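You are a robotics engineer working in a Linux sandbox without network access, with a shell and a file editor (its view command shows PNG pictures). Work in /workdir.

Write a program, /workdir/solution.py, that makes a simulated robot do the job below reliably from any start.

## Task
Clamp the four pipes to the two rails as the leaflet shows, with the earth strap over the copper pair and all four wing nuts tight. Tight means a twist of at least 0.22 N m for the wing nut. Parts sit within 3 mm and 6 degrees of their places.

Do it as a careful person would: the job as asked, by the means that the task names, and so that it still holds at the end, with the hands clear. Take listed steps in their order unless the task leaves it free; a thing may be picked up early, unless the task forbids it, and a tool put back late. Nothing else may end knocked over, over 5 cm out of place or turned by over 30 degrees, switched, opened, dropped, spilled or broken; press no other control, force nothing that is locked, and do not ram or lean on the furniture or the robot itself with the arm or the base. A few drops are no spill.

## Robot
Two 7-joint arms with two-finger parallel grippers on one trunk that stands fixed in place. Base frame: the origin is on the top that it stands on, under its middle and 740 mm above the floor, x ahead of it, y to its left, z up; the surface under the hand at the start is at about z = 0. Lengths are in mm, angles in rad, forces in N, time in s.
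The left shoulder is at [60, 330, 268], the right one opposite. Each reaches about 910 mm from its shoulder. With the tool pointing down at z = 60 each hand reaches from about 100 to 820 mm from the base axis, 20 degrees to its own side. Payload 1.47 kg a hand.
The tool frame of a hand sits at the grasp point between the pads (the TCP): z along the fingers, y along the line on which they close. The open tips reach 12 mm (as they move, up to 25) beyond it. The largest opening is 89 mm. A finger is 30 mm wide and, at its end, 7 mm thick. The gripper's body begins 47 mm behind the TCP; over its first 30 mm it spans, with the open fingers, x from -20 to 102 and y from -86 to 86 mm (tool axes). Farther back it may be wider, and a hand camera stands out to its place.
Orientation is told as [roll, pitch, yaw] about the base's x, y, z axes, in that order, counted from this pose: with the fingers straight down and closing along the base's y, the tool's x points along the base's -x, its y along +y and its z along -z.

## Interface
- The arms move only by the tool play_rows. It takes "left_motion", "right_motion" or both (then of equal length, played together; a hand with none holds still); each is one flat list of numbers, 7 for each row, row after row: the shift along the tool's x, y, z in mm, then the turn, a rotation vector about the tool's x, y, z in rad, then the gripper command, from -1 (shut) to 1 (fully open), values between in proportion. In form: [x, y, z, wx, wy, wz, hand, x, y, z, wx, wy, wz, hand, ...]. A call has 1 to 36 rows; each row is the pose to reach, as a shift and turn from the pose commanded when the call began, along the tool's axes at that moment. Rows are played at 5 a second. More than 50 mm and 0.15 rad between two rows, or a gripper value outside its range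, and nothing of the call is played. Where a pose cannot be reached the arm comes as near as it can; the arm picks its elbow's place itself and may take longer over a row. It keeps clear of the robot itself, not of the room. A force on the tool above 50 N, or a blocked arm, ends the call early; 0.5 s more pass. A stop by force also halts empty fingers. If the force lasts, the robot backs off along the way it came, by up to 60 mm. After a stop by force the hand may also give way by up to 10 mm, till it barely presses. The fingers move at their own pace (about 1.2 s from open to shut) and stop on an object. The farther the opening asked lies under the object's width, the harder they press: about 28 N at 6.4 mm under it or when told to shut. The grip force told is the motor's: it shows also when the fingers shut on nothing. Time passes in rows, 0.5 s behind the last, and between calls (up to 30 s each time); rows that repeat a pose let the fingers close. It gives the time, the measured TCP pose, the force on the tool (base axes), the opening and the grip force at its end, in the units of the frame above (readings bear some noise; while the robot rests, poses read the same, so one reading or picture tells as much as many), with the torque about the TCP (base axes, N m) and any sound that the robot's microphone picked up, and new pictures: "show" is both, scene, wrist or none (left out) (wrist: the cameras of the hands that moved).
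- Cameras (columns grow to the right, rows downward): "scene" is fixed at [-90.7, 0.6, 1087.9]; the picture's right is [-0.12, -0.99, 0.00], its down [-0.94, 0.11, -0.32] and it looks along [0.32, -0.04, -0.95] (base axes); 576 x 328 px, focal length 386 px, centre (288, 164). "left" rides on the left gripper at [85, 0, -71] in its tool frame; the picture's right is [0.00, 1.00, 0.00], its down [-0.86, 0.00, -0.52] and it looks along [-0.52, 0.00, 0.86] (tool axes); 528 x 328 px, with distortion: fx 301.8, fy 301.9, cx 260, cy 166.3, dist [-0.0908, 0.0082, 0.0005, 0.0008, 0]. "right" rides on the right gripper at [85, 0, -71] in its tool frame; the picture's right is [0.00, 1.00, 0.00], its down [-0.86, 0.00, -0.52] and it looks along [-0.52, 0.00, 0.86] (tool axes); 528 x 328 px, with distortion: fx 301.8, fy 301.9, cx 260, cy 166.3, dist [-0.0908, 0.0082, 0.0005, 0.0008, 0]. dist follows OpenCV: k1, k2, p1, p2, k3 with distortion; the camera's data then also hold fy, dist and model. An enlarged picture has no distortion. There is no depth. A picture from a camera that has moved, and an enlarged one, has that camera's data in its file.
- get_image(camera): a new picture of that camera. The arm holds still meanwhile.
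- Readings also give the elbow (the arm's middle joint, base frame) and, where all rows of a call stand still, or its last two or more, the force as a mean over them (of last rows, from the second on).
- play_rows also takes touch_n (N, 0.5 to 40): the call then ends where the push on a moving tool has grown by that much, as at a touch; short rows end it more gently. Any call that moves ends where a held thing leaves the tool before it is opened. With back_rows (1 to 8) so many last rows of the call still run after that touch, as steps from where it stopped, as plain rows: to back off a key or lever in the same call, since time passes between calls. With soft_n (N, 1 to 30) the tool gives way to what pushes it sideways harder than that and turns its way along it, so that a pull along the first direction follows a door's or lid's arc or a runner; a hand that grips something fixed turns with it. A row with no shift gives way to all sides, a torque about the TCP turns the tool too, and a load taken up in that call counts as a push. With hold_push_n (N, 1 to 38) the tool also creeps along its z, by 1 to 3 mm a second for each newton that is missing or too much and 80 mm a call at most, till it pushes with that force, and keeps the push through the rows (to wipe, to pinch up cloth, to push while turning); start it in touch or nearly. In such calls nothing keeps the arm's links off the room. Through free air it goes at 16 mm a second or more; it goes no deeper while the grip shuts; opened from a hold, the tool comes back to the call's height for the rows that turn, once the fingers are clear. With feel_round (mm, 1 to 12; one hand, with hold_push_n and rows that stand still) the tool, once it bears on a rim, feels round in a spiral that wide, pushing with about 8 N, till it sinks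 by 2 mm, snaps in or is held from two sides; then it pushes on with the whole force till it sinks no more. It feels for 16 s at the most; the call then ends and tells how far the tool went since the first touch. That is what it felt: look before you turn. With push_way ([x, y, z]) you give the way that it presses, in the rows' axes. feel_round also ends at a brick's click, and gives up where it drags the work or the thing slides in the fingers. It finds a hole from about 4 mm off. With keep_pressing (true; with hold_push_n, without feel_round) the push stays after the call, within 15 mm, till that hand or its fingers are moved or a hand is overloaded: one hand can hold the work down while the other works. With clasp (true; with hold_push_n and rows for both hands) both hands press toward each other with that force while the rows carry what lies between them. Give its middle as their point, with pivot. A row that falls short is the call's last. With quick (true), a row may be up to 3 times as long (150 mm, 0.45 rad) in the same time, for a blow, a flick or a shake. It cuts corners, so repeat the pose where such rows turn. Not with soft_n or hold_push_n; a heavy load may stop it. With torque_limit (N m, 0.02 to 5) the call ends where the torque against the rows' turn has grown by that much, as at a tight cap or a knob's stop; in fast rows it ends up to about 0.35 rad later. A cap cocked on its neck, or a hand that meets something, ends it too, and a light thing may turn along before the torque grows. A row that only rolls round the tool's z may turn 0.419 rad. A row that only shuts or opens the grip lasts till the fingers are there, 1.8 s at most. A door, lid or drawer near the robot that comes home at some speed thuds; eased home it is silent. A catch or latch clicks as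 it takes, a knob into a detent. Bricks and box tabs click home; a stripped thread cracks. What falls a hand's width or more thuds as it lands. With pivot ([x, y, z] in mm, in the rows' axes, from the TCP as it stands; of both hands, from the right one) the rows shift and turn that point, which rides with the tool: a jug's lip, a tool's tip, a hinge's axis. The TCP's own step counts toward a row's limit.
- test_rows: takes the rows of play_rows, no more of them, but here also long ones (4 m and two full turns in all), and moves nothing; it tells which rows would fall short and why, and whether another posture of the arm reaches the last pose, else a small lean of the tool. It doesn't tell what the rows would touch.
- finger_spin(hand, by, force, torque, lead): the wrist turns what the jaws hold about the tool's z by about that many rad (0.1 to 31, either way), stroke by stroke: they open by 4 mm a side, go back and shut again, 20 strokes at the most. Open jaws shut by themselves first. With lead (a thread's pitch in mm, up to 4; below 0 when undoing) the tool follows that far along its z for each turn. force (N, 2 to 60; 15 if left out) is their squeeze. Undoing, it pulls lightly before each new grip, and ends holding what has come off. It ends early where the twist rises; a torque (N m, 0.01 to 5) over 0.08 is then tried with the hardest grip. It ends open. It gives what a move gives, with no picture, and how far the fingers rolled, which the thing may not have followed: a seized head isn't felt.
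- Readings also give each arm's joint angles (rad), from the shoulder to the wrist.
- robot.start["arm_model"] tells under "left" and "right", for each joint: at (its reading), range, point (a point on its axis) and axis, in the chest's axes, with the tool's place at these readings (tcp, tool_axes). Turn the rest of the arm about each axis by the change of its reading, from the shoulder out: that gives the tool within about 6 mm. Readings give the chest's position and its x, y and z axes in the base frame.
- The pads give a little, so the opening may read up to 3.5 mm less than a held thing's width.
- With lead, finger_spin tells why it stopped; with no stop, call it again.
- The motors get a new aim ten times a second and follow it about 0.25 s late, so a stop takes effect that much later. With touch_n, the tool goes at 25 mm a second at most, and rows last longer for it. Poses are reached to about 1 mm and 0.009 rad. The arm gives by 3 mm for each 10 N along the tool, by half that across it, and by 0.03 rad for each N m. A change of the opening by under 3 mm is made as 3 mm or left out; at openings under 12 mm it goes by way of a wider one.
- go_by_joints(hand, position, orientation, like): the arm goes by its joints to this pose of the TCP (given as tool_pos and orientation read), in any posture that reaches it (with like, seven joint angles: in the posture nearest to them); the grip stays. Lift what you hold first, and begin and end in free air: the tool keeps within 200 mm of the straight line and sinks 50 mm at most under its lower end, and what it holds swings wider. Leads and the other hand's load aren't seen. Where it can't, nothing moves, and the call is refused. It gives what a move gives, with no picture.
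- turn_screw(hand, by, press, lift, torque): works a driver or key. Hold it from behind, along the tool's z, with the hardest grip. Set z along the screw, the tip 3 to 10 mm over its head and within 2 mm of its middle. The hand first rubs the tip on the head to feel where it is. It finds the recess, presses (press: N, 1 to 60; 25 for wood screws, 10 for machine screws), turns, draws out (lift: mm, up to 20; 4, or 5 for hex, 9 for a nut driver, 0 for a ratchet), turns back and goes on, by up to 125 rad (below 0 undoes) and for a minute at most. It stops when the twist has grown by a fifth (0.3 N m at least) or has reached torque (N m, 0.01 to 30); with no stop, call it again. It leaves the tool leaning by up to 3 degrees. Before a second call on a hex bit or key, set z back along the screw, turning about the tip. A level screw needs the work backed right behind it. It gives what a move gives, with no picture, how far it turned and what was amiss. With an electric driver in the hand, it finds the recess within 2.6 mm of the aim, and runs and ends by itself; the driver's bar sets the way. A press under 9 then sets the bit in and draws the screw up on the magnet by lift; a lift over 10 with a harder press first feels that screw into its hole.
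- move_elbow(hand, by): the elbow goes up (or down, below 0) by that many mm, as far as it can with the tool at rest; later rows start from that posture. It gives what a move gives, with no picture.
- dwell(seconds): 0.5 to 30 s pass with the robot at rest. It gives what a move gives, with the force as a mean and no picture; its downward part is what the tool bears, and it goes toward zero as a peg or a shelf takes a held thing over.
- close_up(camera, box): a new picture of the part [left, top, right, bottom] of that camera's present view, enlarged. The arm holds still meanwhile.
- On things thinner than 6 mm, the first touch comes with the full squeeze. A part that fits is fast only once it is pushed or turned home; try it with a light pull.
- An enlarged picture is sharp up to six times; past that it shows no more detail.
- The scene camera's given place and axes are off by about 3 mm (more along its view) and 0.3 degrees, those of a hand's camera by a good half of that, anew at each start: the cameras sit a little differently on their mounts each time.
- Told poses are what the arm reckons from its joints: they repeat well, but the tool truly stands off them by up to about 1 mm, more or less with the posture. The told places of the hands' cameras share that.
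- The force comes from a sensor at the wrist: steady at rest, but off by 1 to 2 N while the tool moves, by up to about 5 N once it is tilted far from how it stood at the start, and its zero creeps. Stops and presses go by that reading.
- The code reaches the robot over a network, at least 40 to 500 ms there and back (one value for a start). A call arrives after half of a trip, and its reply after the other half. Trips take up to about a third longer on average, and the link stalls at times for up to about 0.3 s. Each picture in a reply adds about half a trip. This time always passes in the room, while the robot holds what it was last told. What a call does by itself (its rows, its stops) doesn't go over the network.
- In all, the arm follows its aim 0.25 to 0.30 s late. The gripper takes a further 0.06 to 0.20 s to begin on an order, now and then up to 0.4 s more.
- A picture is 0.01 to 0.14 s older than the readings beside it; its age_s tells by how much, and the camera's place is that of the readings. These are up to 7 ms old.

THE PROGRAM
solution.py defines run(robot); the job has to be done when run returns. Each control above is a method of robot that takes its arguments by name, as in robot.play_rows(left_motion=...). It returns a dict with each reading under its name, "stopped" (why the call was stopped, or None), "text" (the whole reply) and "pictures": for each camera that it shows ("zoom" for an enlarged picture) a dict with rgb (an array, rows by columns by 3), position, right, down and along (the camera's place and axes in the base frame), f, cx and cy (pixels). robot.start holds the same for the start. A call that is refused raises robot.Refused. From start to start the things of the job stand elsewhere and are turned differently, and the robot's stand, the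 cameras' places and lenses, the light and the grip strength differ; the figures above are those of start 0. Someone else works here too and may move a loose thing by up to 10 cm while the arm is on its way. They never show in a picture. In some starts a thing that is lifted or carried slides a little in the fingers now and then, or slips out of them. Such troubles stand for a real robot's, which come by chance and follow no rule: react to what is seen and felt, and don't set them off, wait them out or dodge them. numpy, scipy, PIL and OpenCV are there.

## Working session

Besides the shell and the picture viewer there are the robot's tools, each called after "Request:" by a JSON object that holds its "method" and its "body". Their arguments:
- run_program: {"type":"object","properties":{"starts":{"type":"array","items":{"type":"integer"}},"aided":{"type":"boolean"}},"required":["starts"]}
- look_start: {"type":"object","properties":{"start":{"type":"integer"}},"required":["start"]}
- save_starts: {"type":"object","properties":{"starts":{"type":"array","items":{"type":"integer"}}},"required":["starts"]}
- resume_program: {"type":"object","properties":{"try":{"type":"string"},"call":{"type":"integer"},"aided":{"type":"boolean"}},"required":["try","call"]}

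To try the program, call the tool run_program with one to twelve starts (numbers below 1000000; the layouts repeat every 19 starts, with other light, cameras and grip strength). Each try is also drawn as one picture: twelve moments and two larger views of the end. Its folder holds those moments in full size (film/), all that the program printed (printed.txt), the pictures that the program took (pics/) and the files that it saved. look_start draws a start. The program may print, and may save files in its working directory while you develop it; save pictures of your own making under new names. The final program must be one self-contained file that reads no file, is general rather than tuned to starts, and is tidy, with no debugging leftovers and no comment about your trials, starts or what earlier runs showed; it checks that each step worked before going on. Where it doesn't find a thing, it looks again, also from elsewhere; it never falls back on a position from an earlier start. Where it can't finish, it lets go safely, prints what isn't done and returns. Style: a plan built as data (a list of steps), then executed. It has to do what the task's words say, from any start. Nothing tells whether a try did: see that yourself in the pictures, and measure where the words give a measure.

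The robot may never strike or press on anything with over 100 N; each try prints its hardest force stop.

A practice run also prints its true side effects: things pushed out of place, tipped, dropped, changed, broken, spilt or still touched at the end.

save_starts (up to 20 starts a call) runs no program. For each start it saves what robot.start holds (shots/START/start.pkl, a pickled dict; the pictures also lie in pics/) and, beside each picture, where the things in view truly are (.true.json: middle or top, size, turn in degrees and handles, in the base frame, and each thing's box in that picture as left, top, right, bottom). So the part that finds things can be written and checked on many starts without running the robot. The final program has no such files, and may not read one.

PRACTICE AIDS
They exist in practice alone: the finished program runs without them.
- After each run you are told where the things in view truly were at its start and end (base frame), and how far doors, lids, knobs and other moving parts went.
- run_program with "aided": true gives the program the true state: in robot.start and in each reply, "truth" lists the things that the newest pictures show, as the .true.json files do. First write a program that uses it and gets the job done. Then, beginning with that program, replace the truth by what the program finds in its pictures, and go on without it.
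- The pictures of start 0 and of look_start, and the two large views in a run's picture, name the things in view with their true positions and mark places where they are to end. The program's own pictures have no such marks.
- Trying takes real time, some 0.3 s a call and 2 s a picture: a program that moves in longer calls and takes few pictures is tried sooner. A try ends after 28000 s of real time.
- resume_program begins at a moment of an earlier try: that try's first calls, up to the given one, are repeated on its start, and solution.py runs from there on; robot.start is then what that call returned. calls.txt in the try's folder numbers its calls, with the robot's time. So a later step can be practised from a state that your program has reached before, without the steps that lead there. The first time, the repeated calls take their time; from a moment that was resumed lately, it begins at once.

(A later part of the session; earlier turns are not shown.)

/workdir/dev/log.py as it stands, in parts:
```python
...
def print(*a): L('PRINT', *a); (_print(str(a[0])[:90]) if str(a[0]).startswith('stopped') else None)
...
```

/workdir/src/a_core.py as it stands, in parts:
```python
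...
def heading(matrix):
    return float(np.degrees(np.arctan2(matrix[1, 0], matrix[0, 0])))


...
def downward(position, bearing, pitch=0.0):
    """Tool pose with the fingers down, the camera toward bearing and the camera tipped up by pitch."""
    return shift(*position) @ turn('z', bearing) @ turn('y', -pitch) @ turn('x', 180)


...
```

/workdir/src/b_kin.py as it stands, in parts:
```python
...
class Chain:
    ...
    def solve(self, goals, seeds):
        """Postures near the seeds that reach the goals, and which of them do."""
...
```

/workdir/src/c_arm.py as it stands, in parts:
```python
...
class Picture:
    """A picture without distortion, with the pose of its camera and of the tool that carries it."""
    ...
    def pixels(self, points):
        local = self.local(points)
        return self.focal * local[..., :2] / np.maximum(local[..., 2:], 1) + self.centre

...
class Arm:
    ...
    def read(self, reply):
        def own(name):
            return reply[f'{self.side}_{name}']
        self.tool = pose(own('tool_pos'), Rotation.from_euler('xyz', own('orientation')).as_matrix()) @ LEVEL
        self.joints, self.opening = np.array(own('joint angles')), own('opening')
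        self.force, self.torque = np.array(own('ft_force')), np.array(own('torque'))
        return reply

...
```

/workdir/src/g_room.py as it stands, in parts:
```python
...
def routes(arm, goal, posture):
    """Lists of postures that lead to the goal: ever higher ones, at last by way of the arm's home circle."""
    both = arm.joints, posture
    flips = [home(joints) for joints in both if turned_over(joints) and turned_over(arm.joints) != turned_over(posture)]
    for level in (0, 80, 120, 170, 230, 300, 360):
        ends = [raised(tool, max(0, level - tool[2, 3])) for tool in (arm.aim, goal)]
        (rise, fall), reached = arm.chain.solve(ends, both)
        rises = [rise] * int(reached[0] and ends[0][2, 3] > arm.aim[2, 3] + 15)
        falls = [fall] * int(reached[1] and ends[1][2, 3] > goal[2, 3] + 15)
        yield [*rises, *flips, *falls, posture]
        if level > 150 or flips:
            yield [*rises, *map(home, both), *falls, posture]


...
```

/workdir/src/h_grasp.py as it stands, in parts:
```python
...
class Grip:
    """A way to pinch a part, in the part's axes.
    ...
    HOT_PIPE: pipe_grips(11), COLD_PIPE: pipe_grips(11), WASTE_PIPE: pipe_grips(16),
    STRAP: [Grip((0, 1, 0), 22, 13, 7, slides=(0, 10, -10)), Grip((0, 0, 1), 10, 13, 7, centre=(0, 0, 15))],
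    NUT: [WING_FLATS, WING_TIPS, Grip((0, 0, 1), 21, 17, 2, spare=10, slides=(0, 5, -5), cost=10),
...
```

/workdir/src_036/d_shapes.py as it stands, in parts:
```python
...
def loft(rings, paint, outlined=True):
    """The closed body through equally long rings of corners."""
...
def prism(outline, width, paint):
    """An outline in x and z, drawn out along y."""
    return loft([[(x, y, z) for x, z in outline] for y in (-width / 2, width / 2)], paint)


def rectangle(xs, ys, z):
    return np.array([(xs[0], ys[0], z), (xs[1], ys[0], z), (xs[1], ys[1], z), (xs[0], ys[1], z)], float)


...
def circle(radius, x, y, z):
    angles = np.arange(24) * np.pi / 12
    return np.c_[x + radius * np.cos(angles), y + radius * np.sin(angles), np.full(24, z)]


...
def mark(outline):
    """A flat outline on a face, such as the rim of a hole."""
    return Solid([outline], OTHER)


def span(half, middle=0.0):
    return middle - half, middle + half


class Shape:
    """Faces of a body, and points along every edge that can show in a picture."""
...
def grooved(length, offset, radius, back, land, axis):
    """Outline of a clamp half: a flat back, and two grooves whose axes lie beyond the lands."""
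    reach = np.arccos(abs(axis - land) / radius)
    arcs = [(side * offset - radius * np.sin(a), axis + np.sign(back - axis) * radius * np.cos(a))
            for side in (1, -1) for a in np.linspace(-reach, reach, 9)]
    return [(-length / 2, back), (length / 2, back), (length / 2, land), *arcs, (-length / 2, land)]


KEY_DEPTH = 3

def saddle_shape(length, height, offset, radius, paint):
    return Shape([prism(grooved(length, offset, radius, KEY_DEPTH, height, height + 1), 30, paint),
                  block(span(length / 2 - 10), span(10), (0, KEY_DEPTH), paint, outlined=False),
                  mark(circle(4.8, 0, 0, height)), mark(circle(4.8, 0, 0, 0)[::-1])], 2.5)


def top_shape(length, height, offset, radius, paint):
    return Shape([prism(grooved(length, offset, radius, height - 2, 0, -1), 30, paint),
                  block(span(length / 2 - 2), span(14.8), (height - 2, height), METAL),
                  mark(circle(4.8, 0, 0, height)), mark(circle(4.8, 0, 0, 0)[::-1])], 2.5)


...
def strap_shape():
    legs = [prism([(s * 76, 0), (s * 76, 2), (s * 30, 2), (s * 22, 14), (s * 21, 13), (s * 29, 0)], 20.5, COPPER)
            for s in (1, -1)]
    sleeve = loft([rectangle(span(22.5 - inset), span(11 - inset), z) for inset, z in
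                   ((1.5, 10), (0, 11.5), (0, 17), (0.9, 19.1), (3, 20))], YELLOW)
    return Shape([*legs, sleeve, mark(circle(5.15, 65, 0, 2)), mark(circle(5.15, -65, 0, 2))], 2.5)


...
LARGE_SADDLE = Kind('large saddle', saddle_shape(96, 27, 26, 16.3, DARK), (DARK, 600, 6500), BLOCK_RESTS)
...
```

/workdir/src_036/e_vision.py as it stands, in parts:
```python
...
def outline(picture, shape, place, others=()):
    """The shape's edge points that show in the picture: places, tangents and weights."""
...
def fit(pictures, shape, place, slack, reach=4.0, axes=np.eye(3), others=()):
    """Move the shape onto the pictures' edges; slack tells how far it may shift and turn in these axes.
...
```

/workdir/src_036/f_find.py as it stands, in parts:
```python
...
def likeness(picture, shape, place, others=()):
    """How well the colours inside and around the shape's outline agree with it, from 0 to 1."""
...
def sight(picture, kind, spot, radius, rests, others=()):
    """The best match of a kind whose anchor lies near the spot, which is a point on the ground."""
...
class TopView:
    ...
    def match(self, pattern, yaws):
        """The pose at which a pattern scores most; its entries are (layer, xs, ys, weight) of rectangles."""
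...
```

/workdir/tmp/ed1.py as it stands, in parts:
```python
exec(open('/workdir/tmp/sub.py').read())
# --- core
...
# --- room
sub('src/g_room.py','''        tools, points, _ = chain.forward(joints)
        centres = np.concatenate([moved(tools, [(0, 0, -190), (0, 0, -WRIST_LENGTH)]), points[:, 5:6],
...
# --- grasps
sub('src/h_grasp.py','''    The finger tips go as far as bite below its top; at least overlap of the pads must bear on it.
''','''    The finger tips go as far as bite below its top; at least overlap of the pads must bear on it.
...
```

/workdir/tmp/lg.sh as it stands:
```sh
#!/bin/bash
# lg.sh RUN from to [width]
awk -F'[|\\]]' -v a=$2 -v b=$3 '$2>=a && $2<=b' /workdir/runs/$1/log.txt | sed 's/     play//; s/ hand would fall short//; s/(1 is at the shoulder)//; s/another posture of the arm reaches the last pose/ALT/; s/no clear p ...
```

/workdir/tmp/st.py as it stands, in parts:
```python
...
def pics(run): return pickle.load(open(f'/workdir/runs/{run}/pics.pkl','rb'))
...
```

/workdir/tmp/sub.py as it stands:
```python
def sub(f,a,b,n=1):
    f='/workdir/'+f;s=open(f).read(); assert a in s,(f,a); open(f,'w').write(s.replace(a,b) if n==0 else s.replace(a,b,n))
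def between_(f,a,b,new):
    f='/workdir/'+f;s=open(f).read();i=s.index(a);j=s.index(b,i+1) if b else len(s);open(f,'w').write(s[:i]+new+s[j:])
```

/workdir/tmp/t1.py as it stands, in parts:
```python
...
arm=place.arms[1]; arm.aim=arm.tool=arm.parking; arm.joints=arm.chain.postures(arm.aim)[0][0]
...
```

```bash
cd /workdir && python3 - <<'EOF'
exec(open('/workdir/tmp/sub.py').read())
sub('src/g_room.py','''        if level > 150 or flips:
            yield [*rises, *map(home, both), *falls, posture]
''','''        if level > 150 and max(abs(rise[0]), abs(fall[0])) > 1.5:
            ahead = [np.r_[np.clip(joints[0], -0.8, 0.8), joints[1:]] for joints in (rise, fall)]
            yield [*rises, ahead[0], *flips, ahead[1], *falls, posture]
        if level > 150 or flips:
            yield [*rises, *map(home, both), *falls, posture]
''')
sub('src/g_room.py','''"""Lists of postures that lead to the goal: ever higher ones, at last by way of the arm's home circle."""''','''"""Lists of postures that lead to the goal: ever higher ones, then by way of the front or the home circle."""''')
EOF
cd tmp; python3 t1.py | tail -32 | cut -c1-150; cd ..; for f in runs/0{3[3-9],4*}_start*/log.txt; do grep -A1 -H "slipped" $f | grep -v "^--" | sed 's/runs.//; s/.log.txt//' | cut -c1-170; done | grep -v "^$" | head -100
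```

```text
[ -10.8 -203.5   93.7] b106 l33 True [2.24, -0.39, 0.0, 2.85, -0.11, 1.26, 0.37]
1 hand bad 17 [[76.0, -89.0, 143.0], [-1.0, -169.0, 107.0]] links bad 21 [[90.0, -82.0, 147.0], [-5.0, -181.0, 102.0]] selfgap 17.0
1 hand bad 17 [[76.0, -89.0, 143.0], [-1.0, -169.0, 107.0]] links bad 21 [[90.0, -82.0, 147.0], [-5.0, -181.0, 102.0]] selfgap 17.0
2 hand bad 17 [[76.0, -94.0, 169.0], [-0.0, -171.0, 133.0]] links bad 21 [[90.0, -87.0, 174.0], [-5.0, -182.0, 129.0]] selfgap 16.0
2 hand bad 17 [[75.0, -102.0, 217.0], [1.0, -173.0, 183.0]] links bad 20 [[82.0, -98.0, 219.0], [-4.0, -183.0, 179.0]] selfgap 16.0
4 hand bad 0  links bad 15 [[74.0, -186.0, 170.0], [16.0, -192.0, 170.0]] selfgap 16.0
4 hand bad 29 [[-141.0, 92.0, 314.0], [-39.0, -163.0, 193.0]] links bad 47 [[53.0, 164.0, 326.0], [-39.0, -163.0, 193.0]] selfgap -8.0
2 hand bad 16 [[73.0, -109.0, 270.0], [4.0, -170.0, 243.0]] links bad 19 [[80.0, -106.0, 272.0], [-1.0, -180.0, 240.0]] selfgap 16.0
4 hand bad 0  links bad 15 [[74.0, -186.0, 230.0], [16.0, -192.0, 230.0]] selfgap 16.0
4 hand bad 25 [[-142.0, 97.0, 322.0], [-42.0, -159.0, 249.0]] links bad 43 [[53.0, 164.0, 326.0], [-36.0, -168.0, 245.0]] selfgap -8.0
2 hand bad 16 [[73.0, -112.0, 328.0], [5.0, -172.0, 310.0]] links bad 19 [[80.0, -109.0, 330.0], [-1.0, -181.0, 307.0]] selfgap 16.0
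4 hand bad 0  links bad 15 [[75.0, -186.0, 300.0], [16.0, -192.0, 300.0]] selfgap 16.0
4 hand bad 20 [[-141.0, 91.0, 327.0], [-41.0, -160.0, 308.0]] links bad 37 [[53.0, 164.0, 326.0], [-41.0, -160.0, 308.0]] selfgap -8.0
2 hand bad 16 [[73.0, -113.0, 376.0], [5.0, -172.0, 366.0]] links bad 19 [[80.0, -110.0, 377.0], [-1.0, -181.0, 364.0]] selfgap 16.0
4 hand bad 0  links bad 15 [[75.0, -186.0, 360.0], [16.0, -192.0, 360.0]] selfgap 16.0
4 hand bad 21 [[-141.0, 92.0, 331.0], [-40.0, -161.0, 358.0]] links bad 38 [[53.0, 164.0, 326.0], [-40.0, -161.0, 358.0]] selfgap -8.0
[ -32.7 -208.8   81.6] b157 l45 True [2.48, -0.1, 0.0, 2.71, -0.18, 1.31, -0.13]
1 hand bad 23 [[446.0, -684.0, 308.0], [-23.0, -158.0, 93.0]] links bad 27 [[102.0, -48.0, 131.0], [-29.0, -175.0, 89.0]] selfgap 18.0
1 hand bad 23 [[446.0, -684.0, 308.0], [-23.0, -158.0, 93.0]] links bad 27 [[102.0, -48.0, 131.0], [-29.0, -175.0, 89.0]] selfgap 18.0
2 hand bad 22 [[83.0, -62.0, 165.0], [-22.0, -161.0, 132.0]] links bad 28 [[106.0, -54.0, 170.0], [-28.0, -177.0, 128.0]] selfgap 14.0
2 hand bad 21 [[82.0, -71.0, 212.0], [-18.0, -158.0, 183.0]] links bad 28 [[105.0, -63.0, 216.0], [-27.0, -179.0, 178.0]] selfgap 14.0
4 hand bad 0  links bad 24 [[98.0, -182.0, 170.0], [-2.0, -191.0, 170.0]] selfgap 14.0
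4 hand bad 23 [[-149.0, 97.0, 313.0], [-91.0, -141.0, 196.0]] links bad 41 [[53.0, 164.0, 326.0], [-85.0, -151.0, 193.0]] selfgap -11.0
2 hand bad 22 [[89.0, -76.0, 265.0], [-16.0, -161.0, 241.0]] links bad 29 [[111.0, -69.0, 268.0], [-25.0, -181.0, 237.0]] selfgap 14.0
4 hand bad 0  links bad 24 [[99.0, -182.0, 230.0], [-2.0, -190.0, 230.0]] selfgap 14.0
4 hand bad 20 [[-149.0, 93.0, 317.0], [-92.0, -138.0, 247.0]] links bad 39 [[53.0, 164.0, 326.0], [-79.0, -158.0, 242.0]] selfgap -11.0
2 hand bad 21 [[89.0, -82.0, 321.0], [-12.0, -158.0, 308.0]] links bad 28 [[110.0, -76.0, 323.0], [-22.0, -177.0, 305.0]] selfgap 14.0
4 hand bad 0  links bad 25 [[102.0, -183.0, 300.0], [-2.0, -191.0, 300.0]] selfgap 14.0
4 hand bad 15 [[-149.0, 85.0, 321.0], [-95.0, -132.0, 300.0]] links bad 34 [[53.0, 164.0, 326.0], [-79.0, -156.0, 300.0]] selfgap -11.0
2 hand bad 21 [[88.0, -85.0, 367.0], [-12.0, -160.0, 363.0]] links bad 28 [[109.0, -79.0, 367.0], [-22.0, -178.0, 362.0]] selfgap 14.0
4 hand bad 0  links bad 24 [[98.0, -182.0, 360.0], [-2.0, -191.0, 360.0]] selfgap 14.0
4 hand bad 20 [[-148.0, 92.0, 326.0], [-89.0, -140.0, 343.0]] links bad 38 [[53.0, 164.0, 326.0], [-83.0, -149.0, 345.0]] selfgap -11.0
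033_start15:[294|258] PRINT small top on the near rail: the small top slipped out of the fingers
033_start15-[294|258] SEARCH small top [ 455.1 -612.1   75.8]
033_start15:[478|417] PRINT wing nut on the near small top: the wing nut slipped out of the fingers
033_start15-[478|417] SEARCH wing nut [ 157.3 -426.6   61.5]
033_start15:[582|520] PRINT wing nut on the near small top: the wing nut slipped out of the fingers
033_start15-[582|520] SEARCH wing nut [ 284.5 -770.5  326.4]
033_start15:[814|639] PRINT wing nut on the far small top: the wing nut slipped out of the fingers
033_start15-[814|639] SEARCH wing nut [ 215.4 -282.5   74.1]
033_start17:[1305|842] PRINT wing nut on the far large top: the wing nut slipped out of the fingers
033_start17-[1305|842] SEARCH wing nut [ 220.8 -519.8   75.5]
036_start24:[260|181] PRINT large saddle on the far rail: the large saddle slipped out of the fingers
036_start24-[260|181] SEARCH large saddle [ 253.  -358.7   77.1]
036_start33:[975|858] PRINT wing nut on the near small top: the wing nut slipped out of the fingers
036_start33-[975|858] SEARCH wing nut [ 474.1 -375.7   71.7]
036_start33:[1004|875] PRINT wing nut on the near small top: the wing nut slipped out of the fingers
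036_start33-[1004|875] SEARCH wing nut [285.6   8.7  91.5]
036_start33:[1401|1085] PRINT wing nut on the far small top: the wing nut slipped out of the fingers
036_start33-[1401|1085] SEARCH wing nut [ 421.3 -125.8  151.7]
036_start33:[2660|3394] PRINT wing nut on the near large top: the wing nut slipped out of the fingers
036_start33-[2660|3394] SEARCH wing nut [ 277.4 -265.8  151.7]
036_start36:[471|342] PRINT small top on the near rail: the small top slipped out of the fingers
036_start36-[471|342] SEARCH small top [ 318.3 -685.    66.5]
036_start36:[1177|886] PRINT wing nut on the near large top: the wing nut slipped out of the fingers
036_start36-[1177|886] SEARCH wing nut [ 427.8 -230.9  150.3]
042_start3:[1064|705] PRINT wing nut on the near large top: the wing nut slipped out of the fingers
042_start3-[1064|705] SEARCH wing nut [397.7 267.7 188. ]
042_start7:[944|541] PRINT wing nut on the far small top: the wing nut slipped out of the fingers
042_start7-[944|541] SEARCH wing nut [ 298.2 -137.3   97.9]
046_start10:[329|254] PRINT room beside the plate: the wing nut slipped out of the fingers
046_start10-[329|254] SEARCH wing nut [505.5 185.5  82.5]
046_start10:[607|549] PRINT earth strap over the copper pair: the earth strap slipped out of the fingers
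046_start10-[607|549] SEARCH earth strap [253.9 121.5 166.5]
046_start10:[740|634] PRINT earth strap over the copper pair: the earth strap slipped out of the fingers
046_start10-[740|634] SEARCH earth strap [ 445.8 -327.3   76.9]
046_start9:[1047|735] PRINT wing nut on the near large top: the wing nut slipped out of the fingers
046_start9-[1047|735] SEARCH wing nut [360.7  30.6 119.4]
```

```bash
cd /workdir && python3 - <<'EOF'
import glob,re
import numpy as np
for f in sorted(glob.glob('runs/0[34]*_start*/log.txt')):
    if int(f[5:8])<33: continue
    t=open(f).read().split('\n'); kind=None;k=0;out=[];npick=0
    for l in t:
        m=re.match(r'\[(\d+)\|(\d+)\] PICK (.*?) (left|right) w ([\d.]+)',l)
        if m: kind=m[3]+' w'+m[5];k=0;t0=int(m[1]);npick+=1
        m=re.match(r'\[(\d+)\|(\d+)\]\s+load \[(.*?)\] borne ([\d.]+) w([\d.]+)',l)
        if m:
            v=np.array(m[3].split(),float);k+=1
            if np.linalg.norm(v[:3])>(2.5 if k==1 else 1.5) or np.linalg.norm(v[3:])>(8 if k==1 else 3): out.append(f'   slide {kind} #{k} t+{int(m[1])-t0} {v.tolist()} b{m[4]}')
        if 'slipped out' in l: out.append(f"   DROP {kind} pick#{npick} t+{int(re.match(r'.(\d+)',l)[1])-t0}")
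    if any('DROP' in o or '#2' in o for o in out): print(f[5:-8]); print('\n'.join(out[:12]))
EOF
```

```text
033_start14
   slide small saddle w30.0 #2 t+20 [-0.6, -0.0, -3.6, 0.0, 0.4, 0.0] b0.98
   slide large top w30.0 #2 t+18 [-0.1, 0.1, -2.0, -0.0, 0.9, -0.1] b0.83
033_start15
   slide large saddle w30.0 #1 t+7 [2.7, 0.0, -0.6, -0.0, -0.8, 0.0] b0.95
   DROP small top w30.0 pick#9 t+7
   slide small top w30.0 #3 t+18 [-1.1, -0.1, 1.2, 0.0, 0.5, 0.0] b0.91
   DROP wing nut w39 pick#15 t+10
   DROP wing nut w39 pick#18 t+16
   DROP wing nut w21 pick#21 t+11
033_start17
   DROP wing nut w31.7 pick#24 t+9
036_start24
   DROP large saddle w30.0 pick#4 t+6
036_start33
   DROP wing nut w39 pick#20 t+6
   DROP wing nut w39 pick#21 t+10
   DROP wing nut w4 pick#25 t+9
   DROP wing nut w4 pick#31 t+27
036_start36
   DROP small top w76.0 pick#10 t+6
   slide earth strap w22 #2 t+11 [0.4, -0.0, -2.3, 0.0, -0.3, 0.0] b0.87
   DROP wing nut w4 pick#21 t+7
042_start3
   DROP wing nut w39 pick#19 t+12
042_start7
   slide small top w30.0 #2 t+17 [-0.7, 0.0, -1.5, -0.0, 1.4, -0.0] b0.82
   DROP wing nut w39 pick#16 t+12
046_start10
   DROP wing nut w39 pick#7 t+10
   DROP earth strap w22 pick#16 t+9
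   slide earth strap w10 #1 t+4 [-0.6, -3.0, 0.6, -0.2, -0.4, 0.7] b0.65
   slide earth strap w10 #1 t+4 [-3.0, -3.5, 0.8, -0.2, -0.2, 0.2] b0.64
   slide earth strap w10 #1 t+4 [-2.7, -3.8, 0.8, -0.1, -0.2, 0.6] b0.63
   slide earth strap w10 #1 t+4 [-2.8, -3.6, 0.8, -0.2, -0.2, 0.1] b0.57
   DROP earth strap w10 pick#21 t+5
   slide earth strap w10 #1 t+5 [-2.7, -3.5, 0.8, -0.1, -0.3, 0.7] b0.64
   slide earth strap w10 #1 t+4 [-2.8, -3.5, 0.8, -0.1, -0.2, 0.7] b0.62
   slide earth strap w10 #1 t+5 [-2.9, -4.1, 0.5, -0.2, -0.4, 0.2] b0.65
046_start9
   slide large saddle w30.0 #3 t+16 [1.2, 0.0, -3.3, 0.0, -0.1, -0.1] b0.80
   slide small top w30.0 #2 t+10 [0.7, -0.0, -2.9, 0.0, -1.6, 0.1] b0.76
   slide small top w30.0 #3 t+18 [-0.1, 0.0, -3.9, 0.0, 0.0, -0.0] b0.80
   slide large top w30.0 #3 t+18 [0.3, -0.0, -2.2, 0.0, -1.3, -0.1] b0.79
   DROP wing nut w4 pick#20 t+7
```

```bash
cd /workdir && python3 - <<'EOF'
import glob,re
import numpy as np
np.set_printoptions(precision=1,suppress=True,linewidth=200)
for f in sorted(glob.glob('runs/04[26]_start*/log.txt')+glob.glob('runs/036_start*/log.txt')):
    t=open(f).read().split('\n'); S=[];cur=[];side=None;out=[]
    for l in t:
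        m=re.match(r'\[(\d+)\|(\d+)\] PICK (.*?) (left|right) w ([\d.]+)',l)
        if m: kind=m[3];side=m[4][0];cur=[]
        m=re.match(r'.*stud \[(.*?)\] ([\d.]+)',l)
        if m and float(m[2])>0.45: cur.append(np.array(m[1].split(),float)[:2])
        m=re.match(r'.*lowered over ([-\d.]+) \(from ([\d.]+)',l)
        if m and cur:
            v=np.mean(cur,0); out.append(f"{kind[0]}{kind.split()[1][0]}{side}{np.linalg.norm(v):.1f}{'!' if float(m[1])>(float(m[2])-7.5 if 'nut' in kind else 2) else ''}"); cur=[]
    print(f[5:-8],' '.join(out[:20]))
EOF
```

```text
036_start24 ssl0.3 ssr0.2! lsl0.3
036_start32 ssr1.1 ssr1.4 lsl0.8 lsr0.6 str0.4 stl1.1 ltr0.5 ltr0.5 esl1.0 wnl1.2 wnl0.5 wnl0.9
036_start33 ssr0.2 ssr0.2! lsr0.3 lsr0.4 str0.1 str0.3 ltr0.2 ltr0.4 esl0.2 wnl0.2 wnr0.1! wnl0.7
036_start34 ssr0.6 ssr0.4 lsr0.2 lsr0.5 str0.5! str1.1 ltr0.1 ltr0.3 esr0.8 wnr1.1
036_start36 ssr0.9 ssr0.6 lsr0.8! lsr0.3 str0.7 str0.8 ltr1.1 ltr0.8 esr0.6 wnr0.3 wnr0.3 wnr1.1 wnr0.7
036_start39 ssl0.7 ssl0.6! lsl0.5! lsl0.6! stl0.7 stl0.5 ltl0.4 ltl0.2 esl0.7 wnl0.3 wnl0.5
042_start0 ssl0.3 ssl0.2! lsr0.5!
042_start2 ssr1.2 ssl0.5 lsr0.9 lsr1.0 str1.0 stl0.6 ltr0.9 ltr1.0 esl1.6 wnl1.0 wnl0.8 wnl1.0 wnl0.9
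042_start3 ssr1.0 ssl0.8 lsr0.3 lsr0.3 str1.0 str0.9 ltr0.5 ltr0.4 esr0.5 wnl0.6 wnr0.8 wnl1.2 wnr0.2
042_start4 ssr0.7 ssr0.7 lsr0.5! lsl0.3! str0.5 stl0.4 ltr0.4 ltr0.5 esl1.4 wnl0.8 wnl0.8
042_start6 ssl1.2 ssr0.1
042_start7 ssl0.7! ssr0.8 lsl0.2! lsl0.5 str0.7 stl0.5 ltr0.7 ltl0.2 esl0.3 wnr0.4 wnr0.6 wnr0.1 wnl1.0
046_start0 ssl0.3! ssl0.3! lsr0.8 lsr0.9! str0.7 stl1.3 ltr0.9 ltr1.0 esr1.5 wnl1.7 wnl1.5 wnl0.8
046_start10 ssl0.8! ssr1.0! lsr0.8! lsr1.0! str0.5 str0.9 ltr0.7! ltr1.0
046_start4 ssr0.2! ssr0.7 lsr0.2! lsl0.7! str0.1 stl0.6 ltr0.2 ltr0.2 esl1.4 wnl0.9 wnl0.7 wnr0.6 wnl0.7
046_start6 ssl0.8! ssr0.2 lsr0.8! lsr0.6! lsr0.5! str0.2 str0.3 ltr0.8 ltr0.2 esl0.8 wnl0.6 wnr0.2
046_start8 ssr0.4! ssl0.5 lsr0.5! lsr0.7! str0.3 str0.4 ltr0.4 ltr0.5 esr0.6 wnl0.4 wnr0.3 wnl0.7 wnl0.7
046_start9 ssr0.8 ssr1.4! lsl1.2! lsl0.5! str0.7 stl0.1! ltr0.8 ltr0.8! esl1.7 wnl1.1! wnr1.3! wnr0.4 wnl0.4
```

```bash
cd /workdir && python3 - <<'EOF'
exec(open('/workdir/tmp/sub.py').read())
between_('src/g_room.py','''        if level > 150 and max(abs(rise[0])''','''        if level > 150 or flips:''','''        if level > 150 and min(end[0, 3] for end in ends) < 100:
            porches = [downward((max(170, end[0, 3]), *end[1:3, 3]), heading(end)) for end in ends]
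            (out, back), reached = arm.chain.solve(porches, (rise, fall))
            yield [*rises, *[out] * int(reached[0]), *flips, *[back] * int(reached[1]), *falls, posture]
''')
sub('src/g_room.py','''then by way of the front or the home circle."""''','''also ahead of the mast or by the home circle."""''')
EOF
cd tmp; python3 t1.py | tail -32 | cut -c1-150
```

```text
[ -10.8 -203.5   93.7] b106 l33 True [2.24, -0.39, 0.0, 2.85, -0.11, 1.26, 0.37]
1 hand bad 17 [[76.0, -89.0, 143.0], [-1.0, -169.0, 107.0]] links bad 21 [[90.0, -82.0, 147.0], [-5.0, -181.0, 102.0]] selfgap 17.0
1 hand bad 17 [[76.0, -89.0, 143.0], [-1.0, -169.0, 107.0]] links bad 21 [[90.0, -82.0, 147.0], [-5.0, -181.0, 102.0]] selfgap 17.0
2 hand bad 17 [[76.0, -94.0, 169.0], [-0.0, -171.0, 133.0]] links bad 21 [[90.0, -87.0, 174.0], [-5.0, -182.0, 129.0]] selfgap 16.0
2 hand bad 17 [[75.0, -102.0, 217.0], [1.0, -173.0, 183.0]] links bad 20 [[82.0, -98.0, 219.0], [-4.0, -183.0, 179.0]] selfgap 16.0
4 hand bad 0  links bad 8 [[176.0, -204.0, 177.0], [150.0, -194.0, 170.0]] selfgap 13.0
4 hand bad 29 [[-141.0, 92.0, 314.0], [-39.0, -163.0, 193.0]] links bad 47 [[53.0, 164.0, 326.0], [-39.0, -163.0, 193.0]] selfgap -8.0
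2 hand bad 16 [[73.0, -109.0, 270.0], [4.0, -170.0, 243.0]] links bad 19 [[80.0, -106.0, 272.0], [-1.0, -180.0, 240.0]] selfgap 16.0
4 hand bad 0  links bad 0  selfgap 13.0
4 hand bad 25 [[-142.0, 97.0, 322.0], [-42.0, -159.0, 249.0]] links bad 43 [[53.0, 164.0, 326.0], [-36.0, -168.0, 245.0]] selfgap -8.0
2 hand bad 16 [[73.0, -112.0, 328.0], [5.0, -172.0, 310.0]] links bad 19 [[80.0, -109.0, 330.0], [-1.0, -181.0, 307.0]] selfgap 16.0
4 hand bad 0  links bad 0  selfgap 13.0
4 hand bad 20 [[-141.0, 91.0, 327.0], [-41.0, -160.0, 308.0]] links bad 37 [[53.0, 164.0, 326.0], [-41.0, -160.0, 308.0]] selfgap -8.0
2 hand bad 16 [[73.0, -113.0, 376.0], [5.0, -172.0, 366.0]] links bad 19 [[80.0, -110.0, 377.0], [-1.0, -181.0, 364.0]] selfgap 16.0
4 hand bad 0  links bad 0  selfgap 13.0
4 hand bad 21 [[-141.0, 92.0, 331.0], [-40.0, -161.0, 358.0]] links bad 38 [[53.0, 164.0, 326.0], [-40.0, -161.0, 358.0]] selfgap -8.0
[ -32.7 -208.8   81.6] b157 l45 True [2.48, -0.1, 0.0, 2.71, -0.18, 1.31, -0.13]
1 hand bad 23 [[446.0, -684.0, 308.0], [-23.0, -158.0, 93.0]] links bad 27 [[102.0, -48.0, 131.0], [-29.0, -175.0, 89.0]] selfgap 18.0
1 hand bad 23 [[446.0, -684.0, 308.0], [-23.0, -158.0, 93.0]] links bad 27 [[102.0, -48.0, 131.0], [-29.0, -175.0, 89.0]] selfgap 18.0
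2 hand bad 22 [[83.0, -62.0, 165.0], [-22.0, -161.0, 132.0]] links bad 28 [[106.0, -54.0, 170.0], [-28.0, -177.0, 128.0]] selfgap 14.0
2 hand bad 21 [[82.0, -71.0, 212.0], [-18.0, -158.0, 183.0]] links bad 28 [[105.0, -63.0, 216.0], [-27.0, -179.0, 178.0]] selfgap 14.0
4 hand bad 0  links bad 19 [[176.0, -210.0, 177.0], [17.0, -189.0, 173.0]] selfgap 2.0
4 hand bad 23 [[-149.0, 97.0, 313.0], [-91.0, -141.0, 196.0]] links bad 41 [[53.0, 164.0, 326.0], [-85.0, -151.0, 193.0]] selfgap -11.0
2 hand bad 22 [[89.0, -76.0, 265.0], [-16.0, -161.0, 241.0]] links bad 29 [[111.0, -69.0, 268.0], [-25.0, -181.0, 237.0]] selfgap 14.0
4 hand bad 0  links bad 11 [[49.0, -182.0, 229.0], [14.0, -188.0, 229.0]] selfgap 4.0
4 hand bad 20 [[-149.0, 93.0, 317.0], [-92.0, -138.0, 247.0]] links bad 39 [[53.0, 164.0, 326.0], [-79.0, -158.0, 242.0]] selfgap -11.0
2 hand bad 21 [[89.0, -82.0, 321.0], [-12.0, -158.0, 308.0]] links bad 28 [[110.0, -76.0, 323.0], [-22.0, -177.0, 305.0]] selfgap 14.0
4 hand bad 0  links bad 11 [[50.0, -180.0, 295.0], [15.0, -187.0, 296.0]] selfgap 6.0
4 hand bad 15 [[-149.0, 85.0, 321.0], [-95.0, -132.0, 300.0]] links bad 34 [[53.0, 164.0, 326.0], [-79.0, -156.0, 300.0]] selfgap -11.0
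2 hand bad 21 [[88.0, -85.0, 367.0], [-12.0, -160.0, 363.0]] links bad 28 [[109.0, -79.0, 367.0], [-22.0, -178.0, 362.0]] selfgap 14.0
4 hand bad 0  links bad 12 [[53.0, -178.0, 352.0], [14.0, -186.0, 355.0]] selfgap 7.0
4 hand bad 20 [[-148.0, 92.0, 326.0], [-89.0, -140.0, 343.0]] links bad 38 [[53.0, 164.0, 326.0], [-83.0, -149.0, 345.0]] selfgap -11.0
```

```bash
cd /workdir && ls runs/046_start10/*.jpg | awk -F/ '{print $3}' | awk -F_ 'substr($1,2)+0>545 && substr($1,2)+0<680' | tr '\n' ' '; tmp/lg.sh 046_start10 545 600 200 | head -30; cat tmp/v.py
```

```text
v0546_load.jpg v0563_insp.jpg v0569_load.jpg v0581_insp.jpg v0587_load.jpg v0597_insp.jpg v0603_load.jpg v0613_insp.jpg v0619_load.jpg v0629_insp.jpg v0639_insp.jpg v0651_insp.jpg v0657_load.jpg v0667_insp.jpg v0673_load.jpg [603|546]   load [ 0.2  0.1 -0.5 -0.  -0.5  0.1] borne 0.78 w22.0 
[603|547]    test right: row 1 (row 1: joint 7 at its end ; short by 183.0 mm and 1.169 rad; ALT)
[607|549]     go_b r  [253.9 121.5 166.5] F [ 2.  -0.8 -0.6] Tz -0.01 w 0.0 q7 -1.126 ['heard: thud', 'stopped: the held thing left the tool']
[607|549] PRINT earth strap over the copper pair: the earth strap slipped out of the fingers
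[607|549] SEARCH earth strap [253.9 121.5 166.5]
[620|555] found [242. 144.] q0.56 u0.0
[629|559]    test right: row 1 (row 1: the arm would meet the robot's body; short by 523.0 mm and 1.1 rad; ALT)
[634|563] inspect earth strap [240.8 143.3  11. ] moved [-1.5 -0.8  0. ] q0.72 up-0.01 
[637|565] PICK earth strap right w 10 [243.5 147.5  33.8] b147 l0 cost 21.8 relay
[639|566] r {'touch_n': 4} [244.1 147.4  34. ] F [-0.8 -0.5  0.6] Tz 0.0 w 26.0 q7 -1.34 
[641|569]   load [-0.6 -3.   0.6 -0.2 -0.4  0.7] borne 0.65 w12.0 
[652|575] r {'touch_n': 3} [ 444.4 -329.5   33.6] F [-1.  -0.6  1. ] Tz -0.01 w 12.0 q7 -1.534 ['st 15: touch']
[654|577] SET DOWN [ 439.8 -330.2   11. ]
[661|581] inspect earth strap [ 441.2 -328.2   11. ] moved [1.3 2.  0. ] q0.67 up-0.01 
[665|583] PICK earth strap right w 10 [ 446.2 -328.4   34.2] b88 l0 cost 23.9 relay
[667|584] r {'touch_n': 4} [ 446.1 -328.6   34.5] F [-0.8 -0.4  0.4] Tz 0.0 w 25.3 q7 -1.532 
[669|587]   load [-3.  -3.5  0.8 -0.2 -0.2  0.2] borne 0.64 w12.0 
[675|591] r {'touch_n': 3} [ 444.4 -327.4   34.3] F [-1.1 -0.5  0.7] Tz 0.0 w 12.0 q7 -1.529 ['st 15: touch']
[677|593] SET DOWN [ 440.1 -329.9   11. ]
[684|597] inspect earth strap [ 441.2 -327.5   11. ] moved [ 1.1  2.4 -0. ] q0.67 up-0.00 
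[688|599] PICK earth strap right w 10 [ 446.2 -327.7   33.9] b88 l0 cost 25.8 relay
[690|600] r {'touch_n': 4} [ 446.5 -327.6   33.9] F [-0.8 -0.7  0.5] Tz 0.0 w 25.3 q7 -1.531 
"""v.py RUN n1 n2 ... : montage of raw pictures by call number -> tmp/a.png"""
import sys,pickle,cv2,numpy as np
ps={p['n']:p for p in pickle.load(open(f'/workdir/runs/{sys.argv[1]}/pics.pkl','rb'))}
ims=[]
for n in sys.argv[2:]:
    k=min(ps,key=lambda k:abs(k-int(n))); im=cv2.resize(ps[k]['pic']['rgb'][:,:,:3],(528,328))[:,:,::-1].copy()
    cv2.putText(im,str(k),(4,20),0,0.7,(0,255,255),2); ims.append(im)
c=3 if len(ims)>4 or len(ims)==3 else min(2,len(ims))
while len(ims)%c: ims.append(ims[0]*0)
cv2.imwrite('/workdir/tmp/a.png',np.vstack([np.hstack(ims[i:i+c]) for i in range(0,len(ims),c)]))
```

```bash
cd /workdir && python3 -c "
import cv2,numpy as np
f=['v0563_insp','v0569_load','v0581_insp','v0587_load']
ims=[cv2.resize(cv2.imread(f'runs/046_start10/{x}.jpg'),None,fx=1.5,fy=1.5) for x in f]
cv2.imwrite('tmp/a.png',np.vstack([np.hstack(ims[:2]),np.hstack(ims[2:])]))"
```

```text
(no output)
```

View /workdir/tmp/a.png

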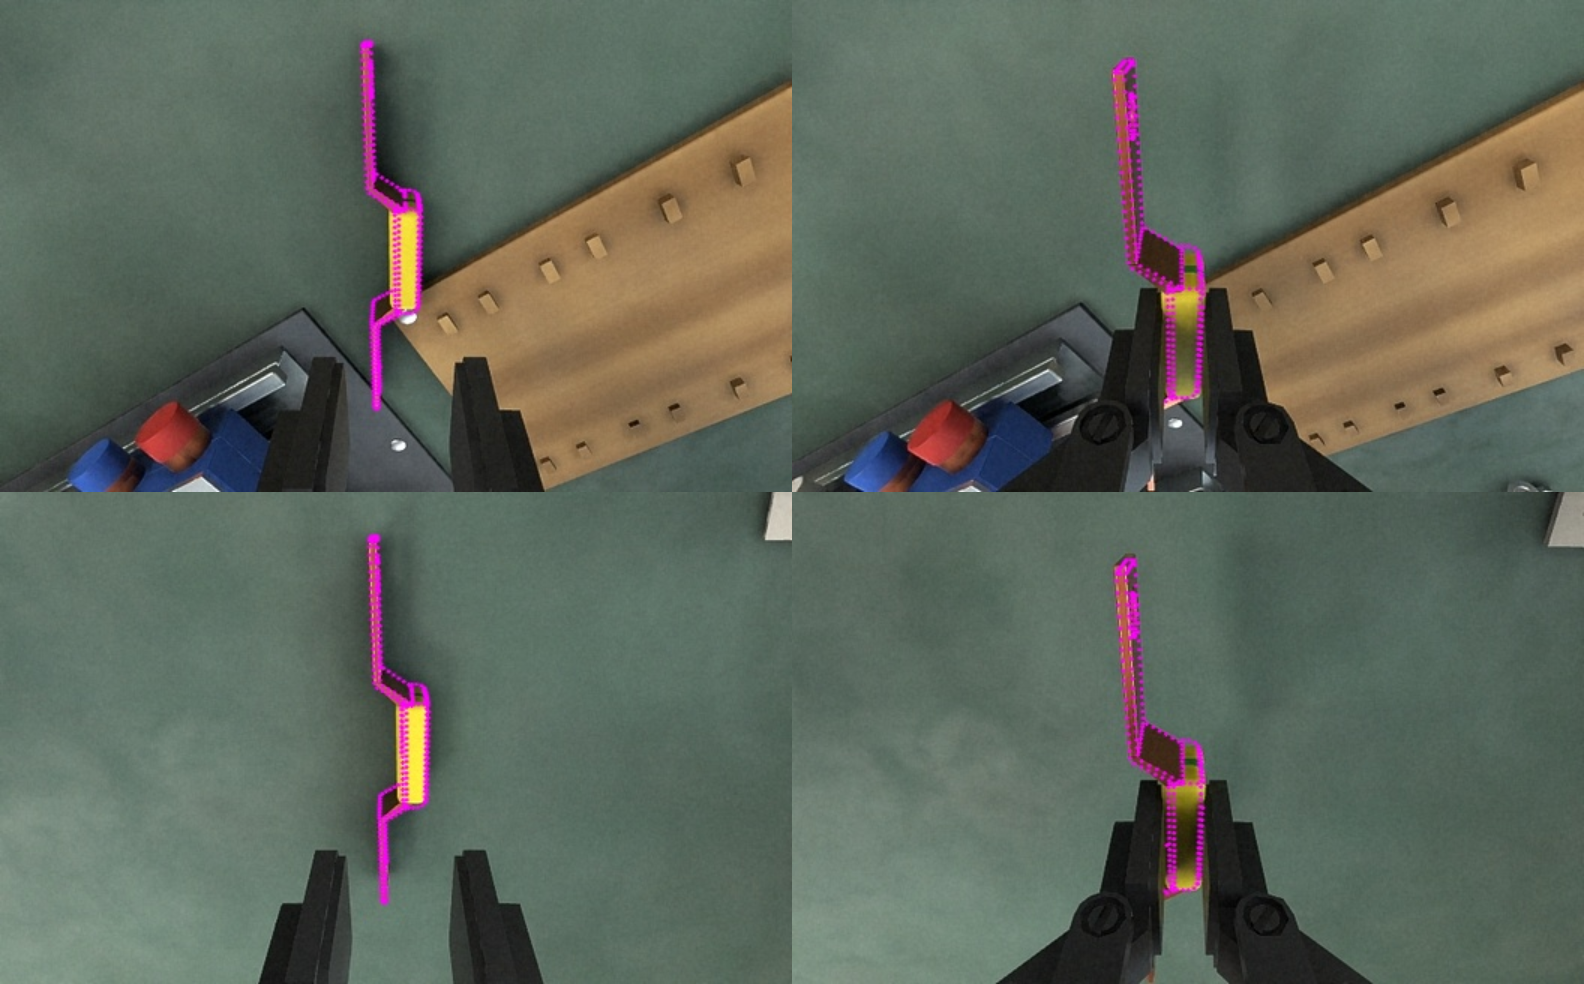

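```bash
cd /workdir && tmp/lg.sh 036_start24 178 230 200 | head -12; python3 tmp/v.py 036_start24 183 185 188 191 194 197
```

```text
[254|178] PICK large saddle left w 30.0 [ 251.9 -374.8   34.4] b-96 l20 cost 4.8 direct
[257|179] l {'touch_n': 4} [ 251.6 -374.6   34.9] F [0.  0.5 0. ] Tz 0.01 w 45.5 q7 -0.552 
[260|181] l  [ 253.  -358.7   77.1] F [-0.1  0.3 -0.1] Tz 0.0 w 0.0 q7 -0.553 ['st 4: the held thing left the tool']
[260|181] PRINT large saddle on the far rail: the large saddle slipped out of the fingers
[260|181] SEARCH large saddle [ 253.  -358.7   77.1]
[278|189] found [ 215. -367.] q0.82 u-0.0
[289|192]    test left: row 1 (row 1: the arm would meet the robot's body; short by 732.0 mm and 1.169 rad; NOALT; it does with the tool turned by [-0.244, 0.105, 0.0] rad about the base axes)
[289|193]    test left: row 1 (row 1: the arm would meet the robot's body; short by 753.0 mm and 1.012 rad; NOALT; it does with the tool turned by [-0.157, 0.192, -0.052] rad about the base axes)
[289|194]    test left: row 1 (row 1: the arm would meet the robot's body; short by 782.0 mm and 0.681 rad; NOALT; it does with the tool turned by [-0.244, 0.105, 0.052] rad about the base axes)
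[289|195]    test left: row 1 (row 1: the arm would meet the other arm; short by 182.0 mm and 0.419 rad; NOALT; it does with the tool turned by [-0.524, -0.07, 0.0] rad about the base axes)
[289|196]    test left: row 1 (row 1: the arm would meet the other arm; short by 174.0 mm and 0.454 rad; NOALT; it does with the tool turned by [-0.524, 0.052, 0.0] rad about the base axes)
[289|197]    test left: row 1 (row 1: the arm would meet the robot's body; short by 811.0 mm and 0.524 rad; NOALT)
```

View /workdir/tmp/a.png

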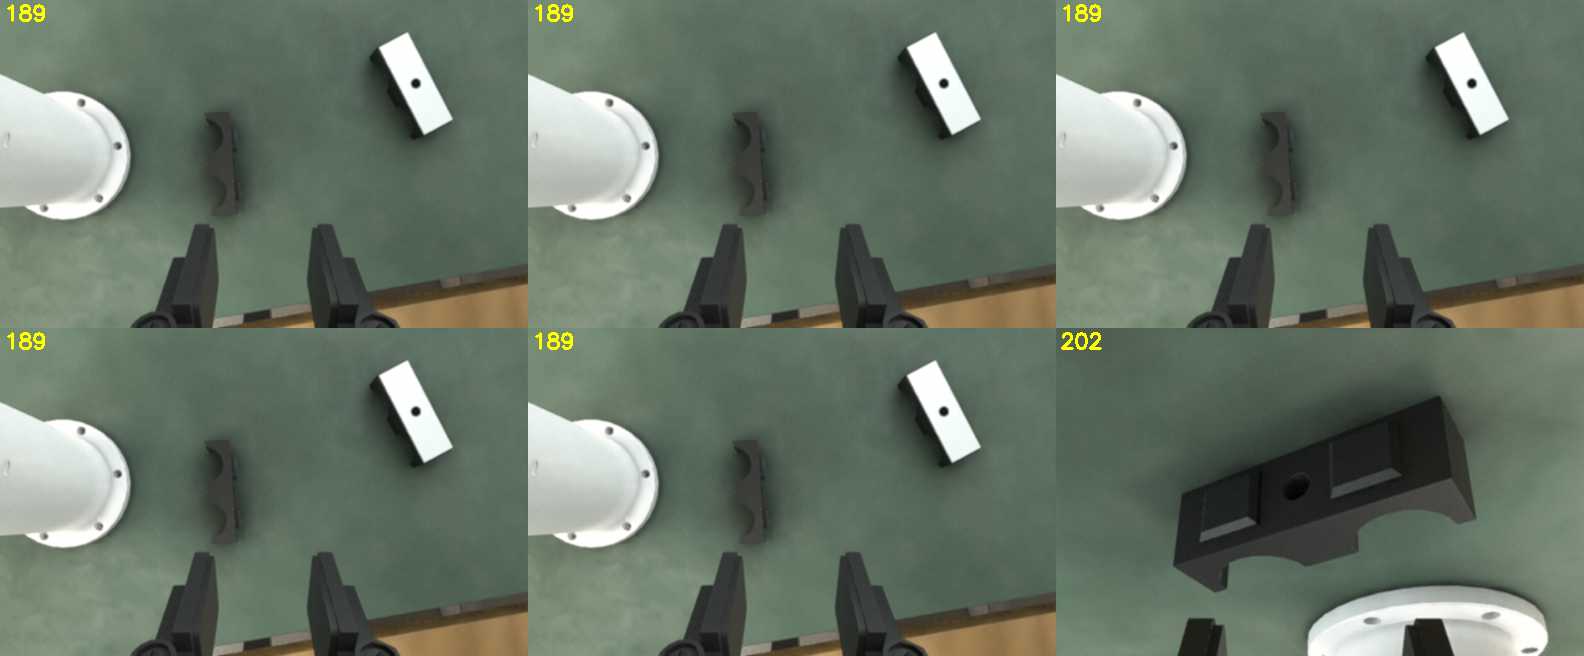

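```bash
cd /workdir && python3 - <<'EOF'
exec(open('/workdir/tmp/sub.py').read())
between_('src/d_shapes.py','''def saddle_shape(''','''def top_shape(''','''def saddle_shape(length, height, offset, radius, paint):
    keys = [loft([rectangle(span(length / 8 - inset, side * offset), span(10.5 - inset), z)
                  for inset, z in ((1.7, 0), (0, KEY_DEPTH))], paint) for side in (1, -1)]
    return Shape([prism(grooved(length, offset, radius, KEY_DEPTH, height, height + 1), 30, paint), *keys,
                  mark(circle(4.8, 0, 0, height)), mark(circle(4.8, 0, 0, KEY_DEPTH)[::-1])], 2.5)


''')
sub('src/d_shapes.py','((1.5, 10), (0, 11.5), (0, 17), (0.9, 19.1), (3, 20))','((3, 8), (0.9, 8.9), (0, 11), (0, 17), (0.9, 19.1), (3, 20))')
sub('src/h_grasp.py','Grip((0, 0, 1), 10, 13, 7, centre=(0, 0, 15))','Grip((0, 0, 1), 12, 13, 7, centre=(0, 0, 14))')
EOF
cd tmp; cat > t2.py <<'EOF'
from st import *
ps={p['n']:p for p in pics('036_start24')}
def pic(p): return Picture(p['pic'],p['opening'],p['mount'])
def over(p,shape,place,others=(),s=3):
    im=cv2.resize(p.rgb,None,fx=s,fy=s,interpolation=cv2.INTER_CUBIC); im=(255*(im/255)**0.7).astype(np.uint8)
    for u,v in p.pixels(outline(p,shape,place,others)[0]): cv2.circle(im,(int((u+.5)*s),int((v+.5)*s)),2,(255,0,255),-1)
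    return im[:,:,::-1]
if __name__=='__main__':
    p=pic(ps[202]); s=sight(p,LARGE_SADDLE,(215,-367,0),14,range(4)); print(s.quality,s.middle,s.place[2,:3], fit([p],LARGE_SADDLE.shape,s.place,(1,1,.3,.3,.3,1),2)[1], likeness(p,LARGE_SADDLE.shape,s.place))
    cv2.imwrite('a.png',over(p,LARGE_SADDLE.shape,s.place))
EOF
python3 t2.py
```

```text
0.5603710821480612 [ 214.  -366.8   14.2] [0. 1. 0.] 0.580173613775387 0.9585952913323689
```

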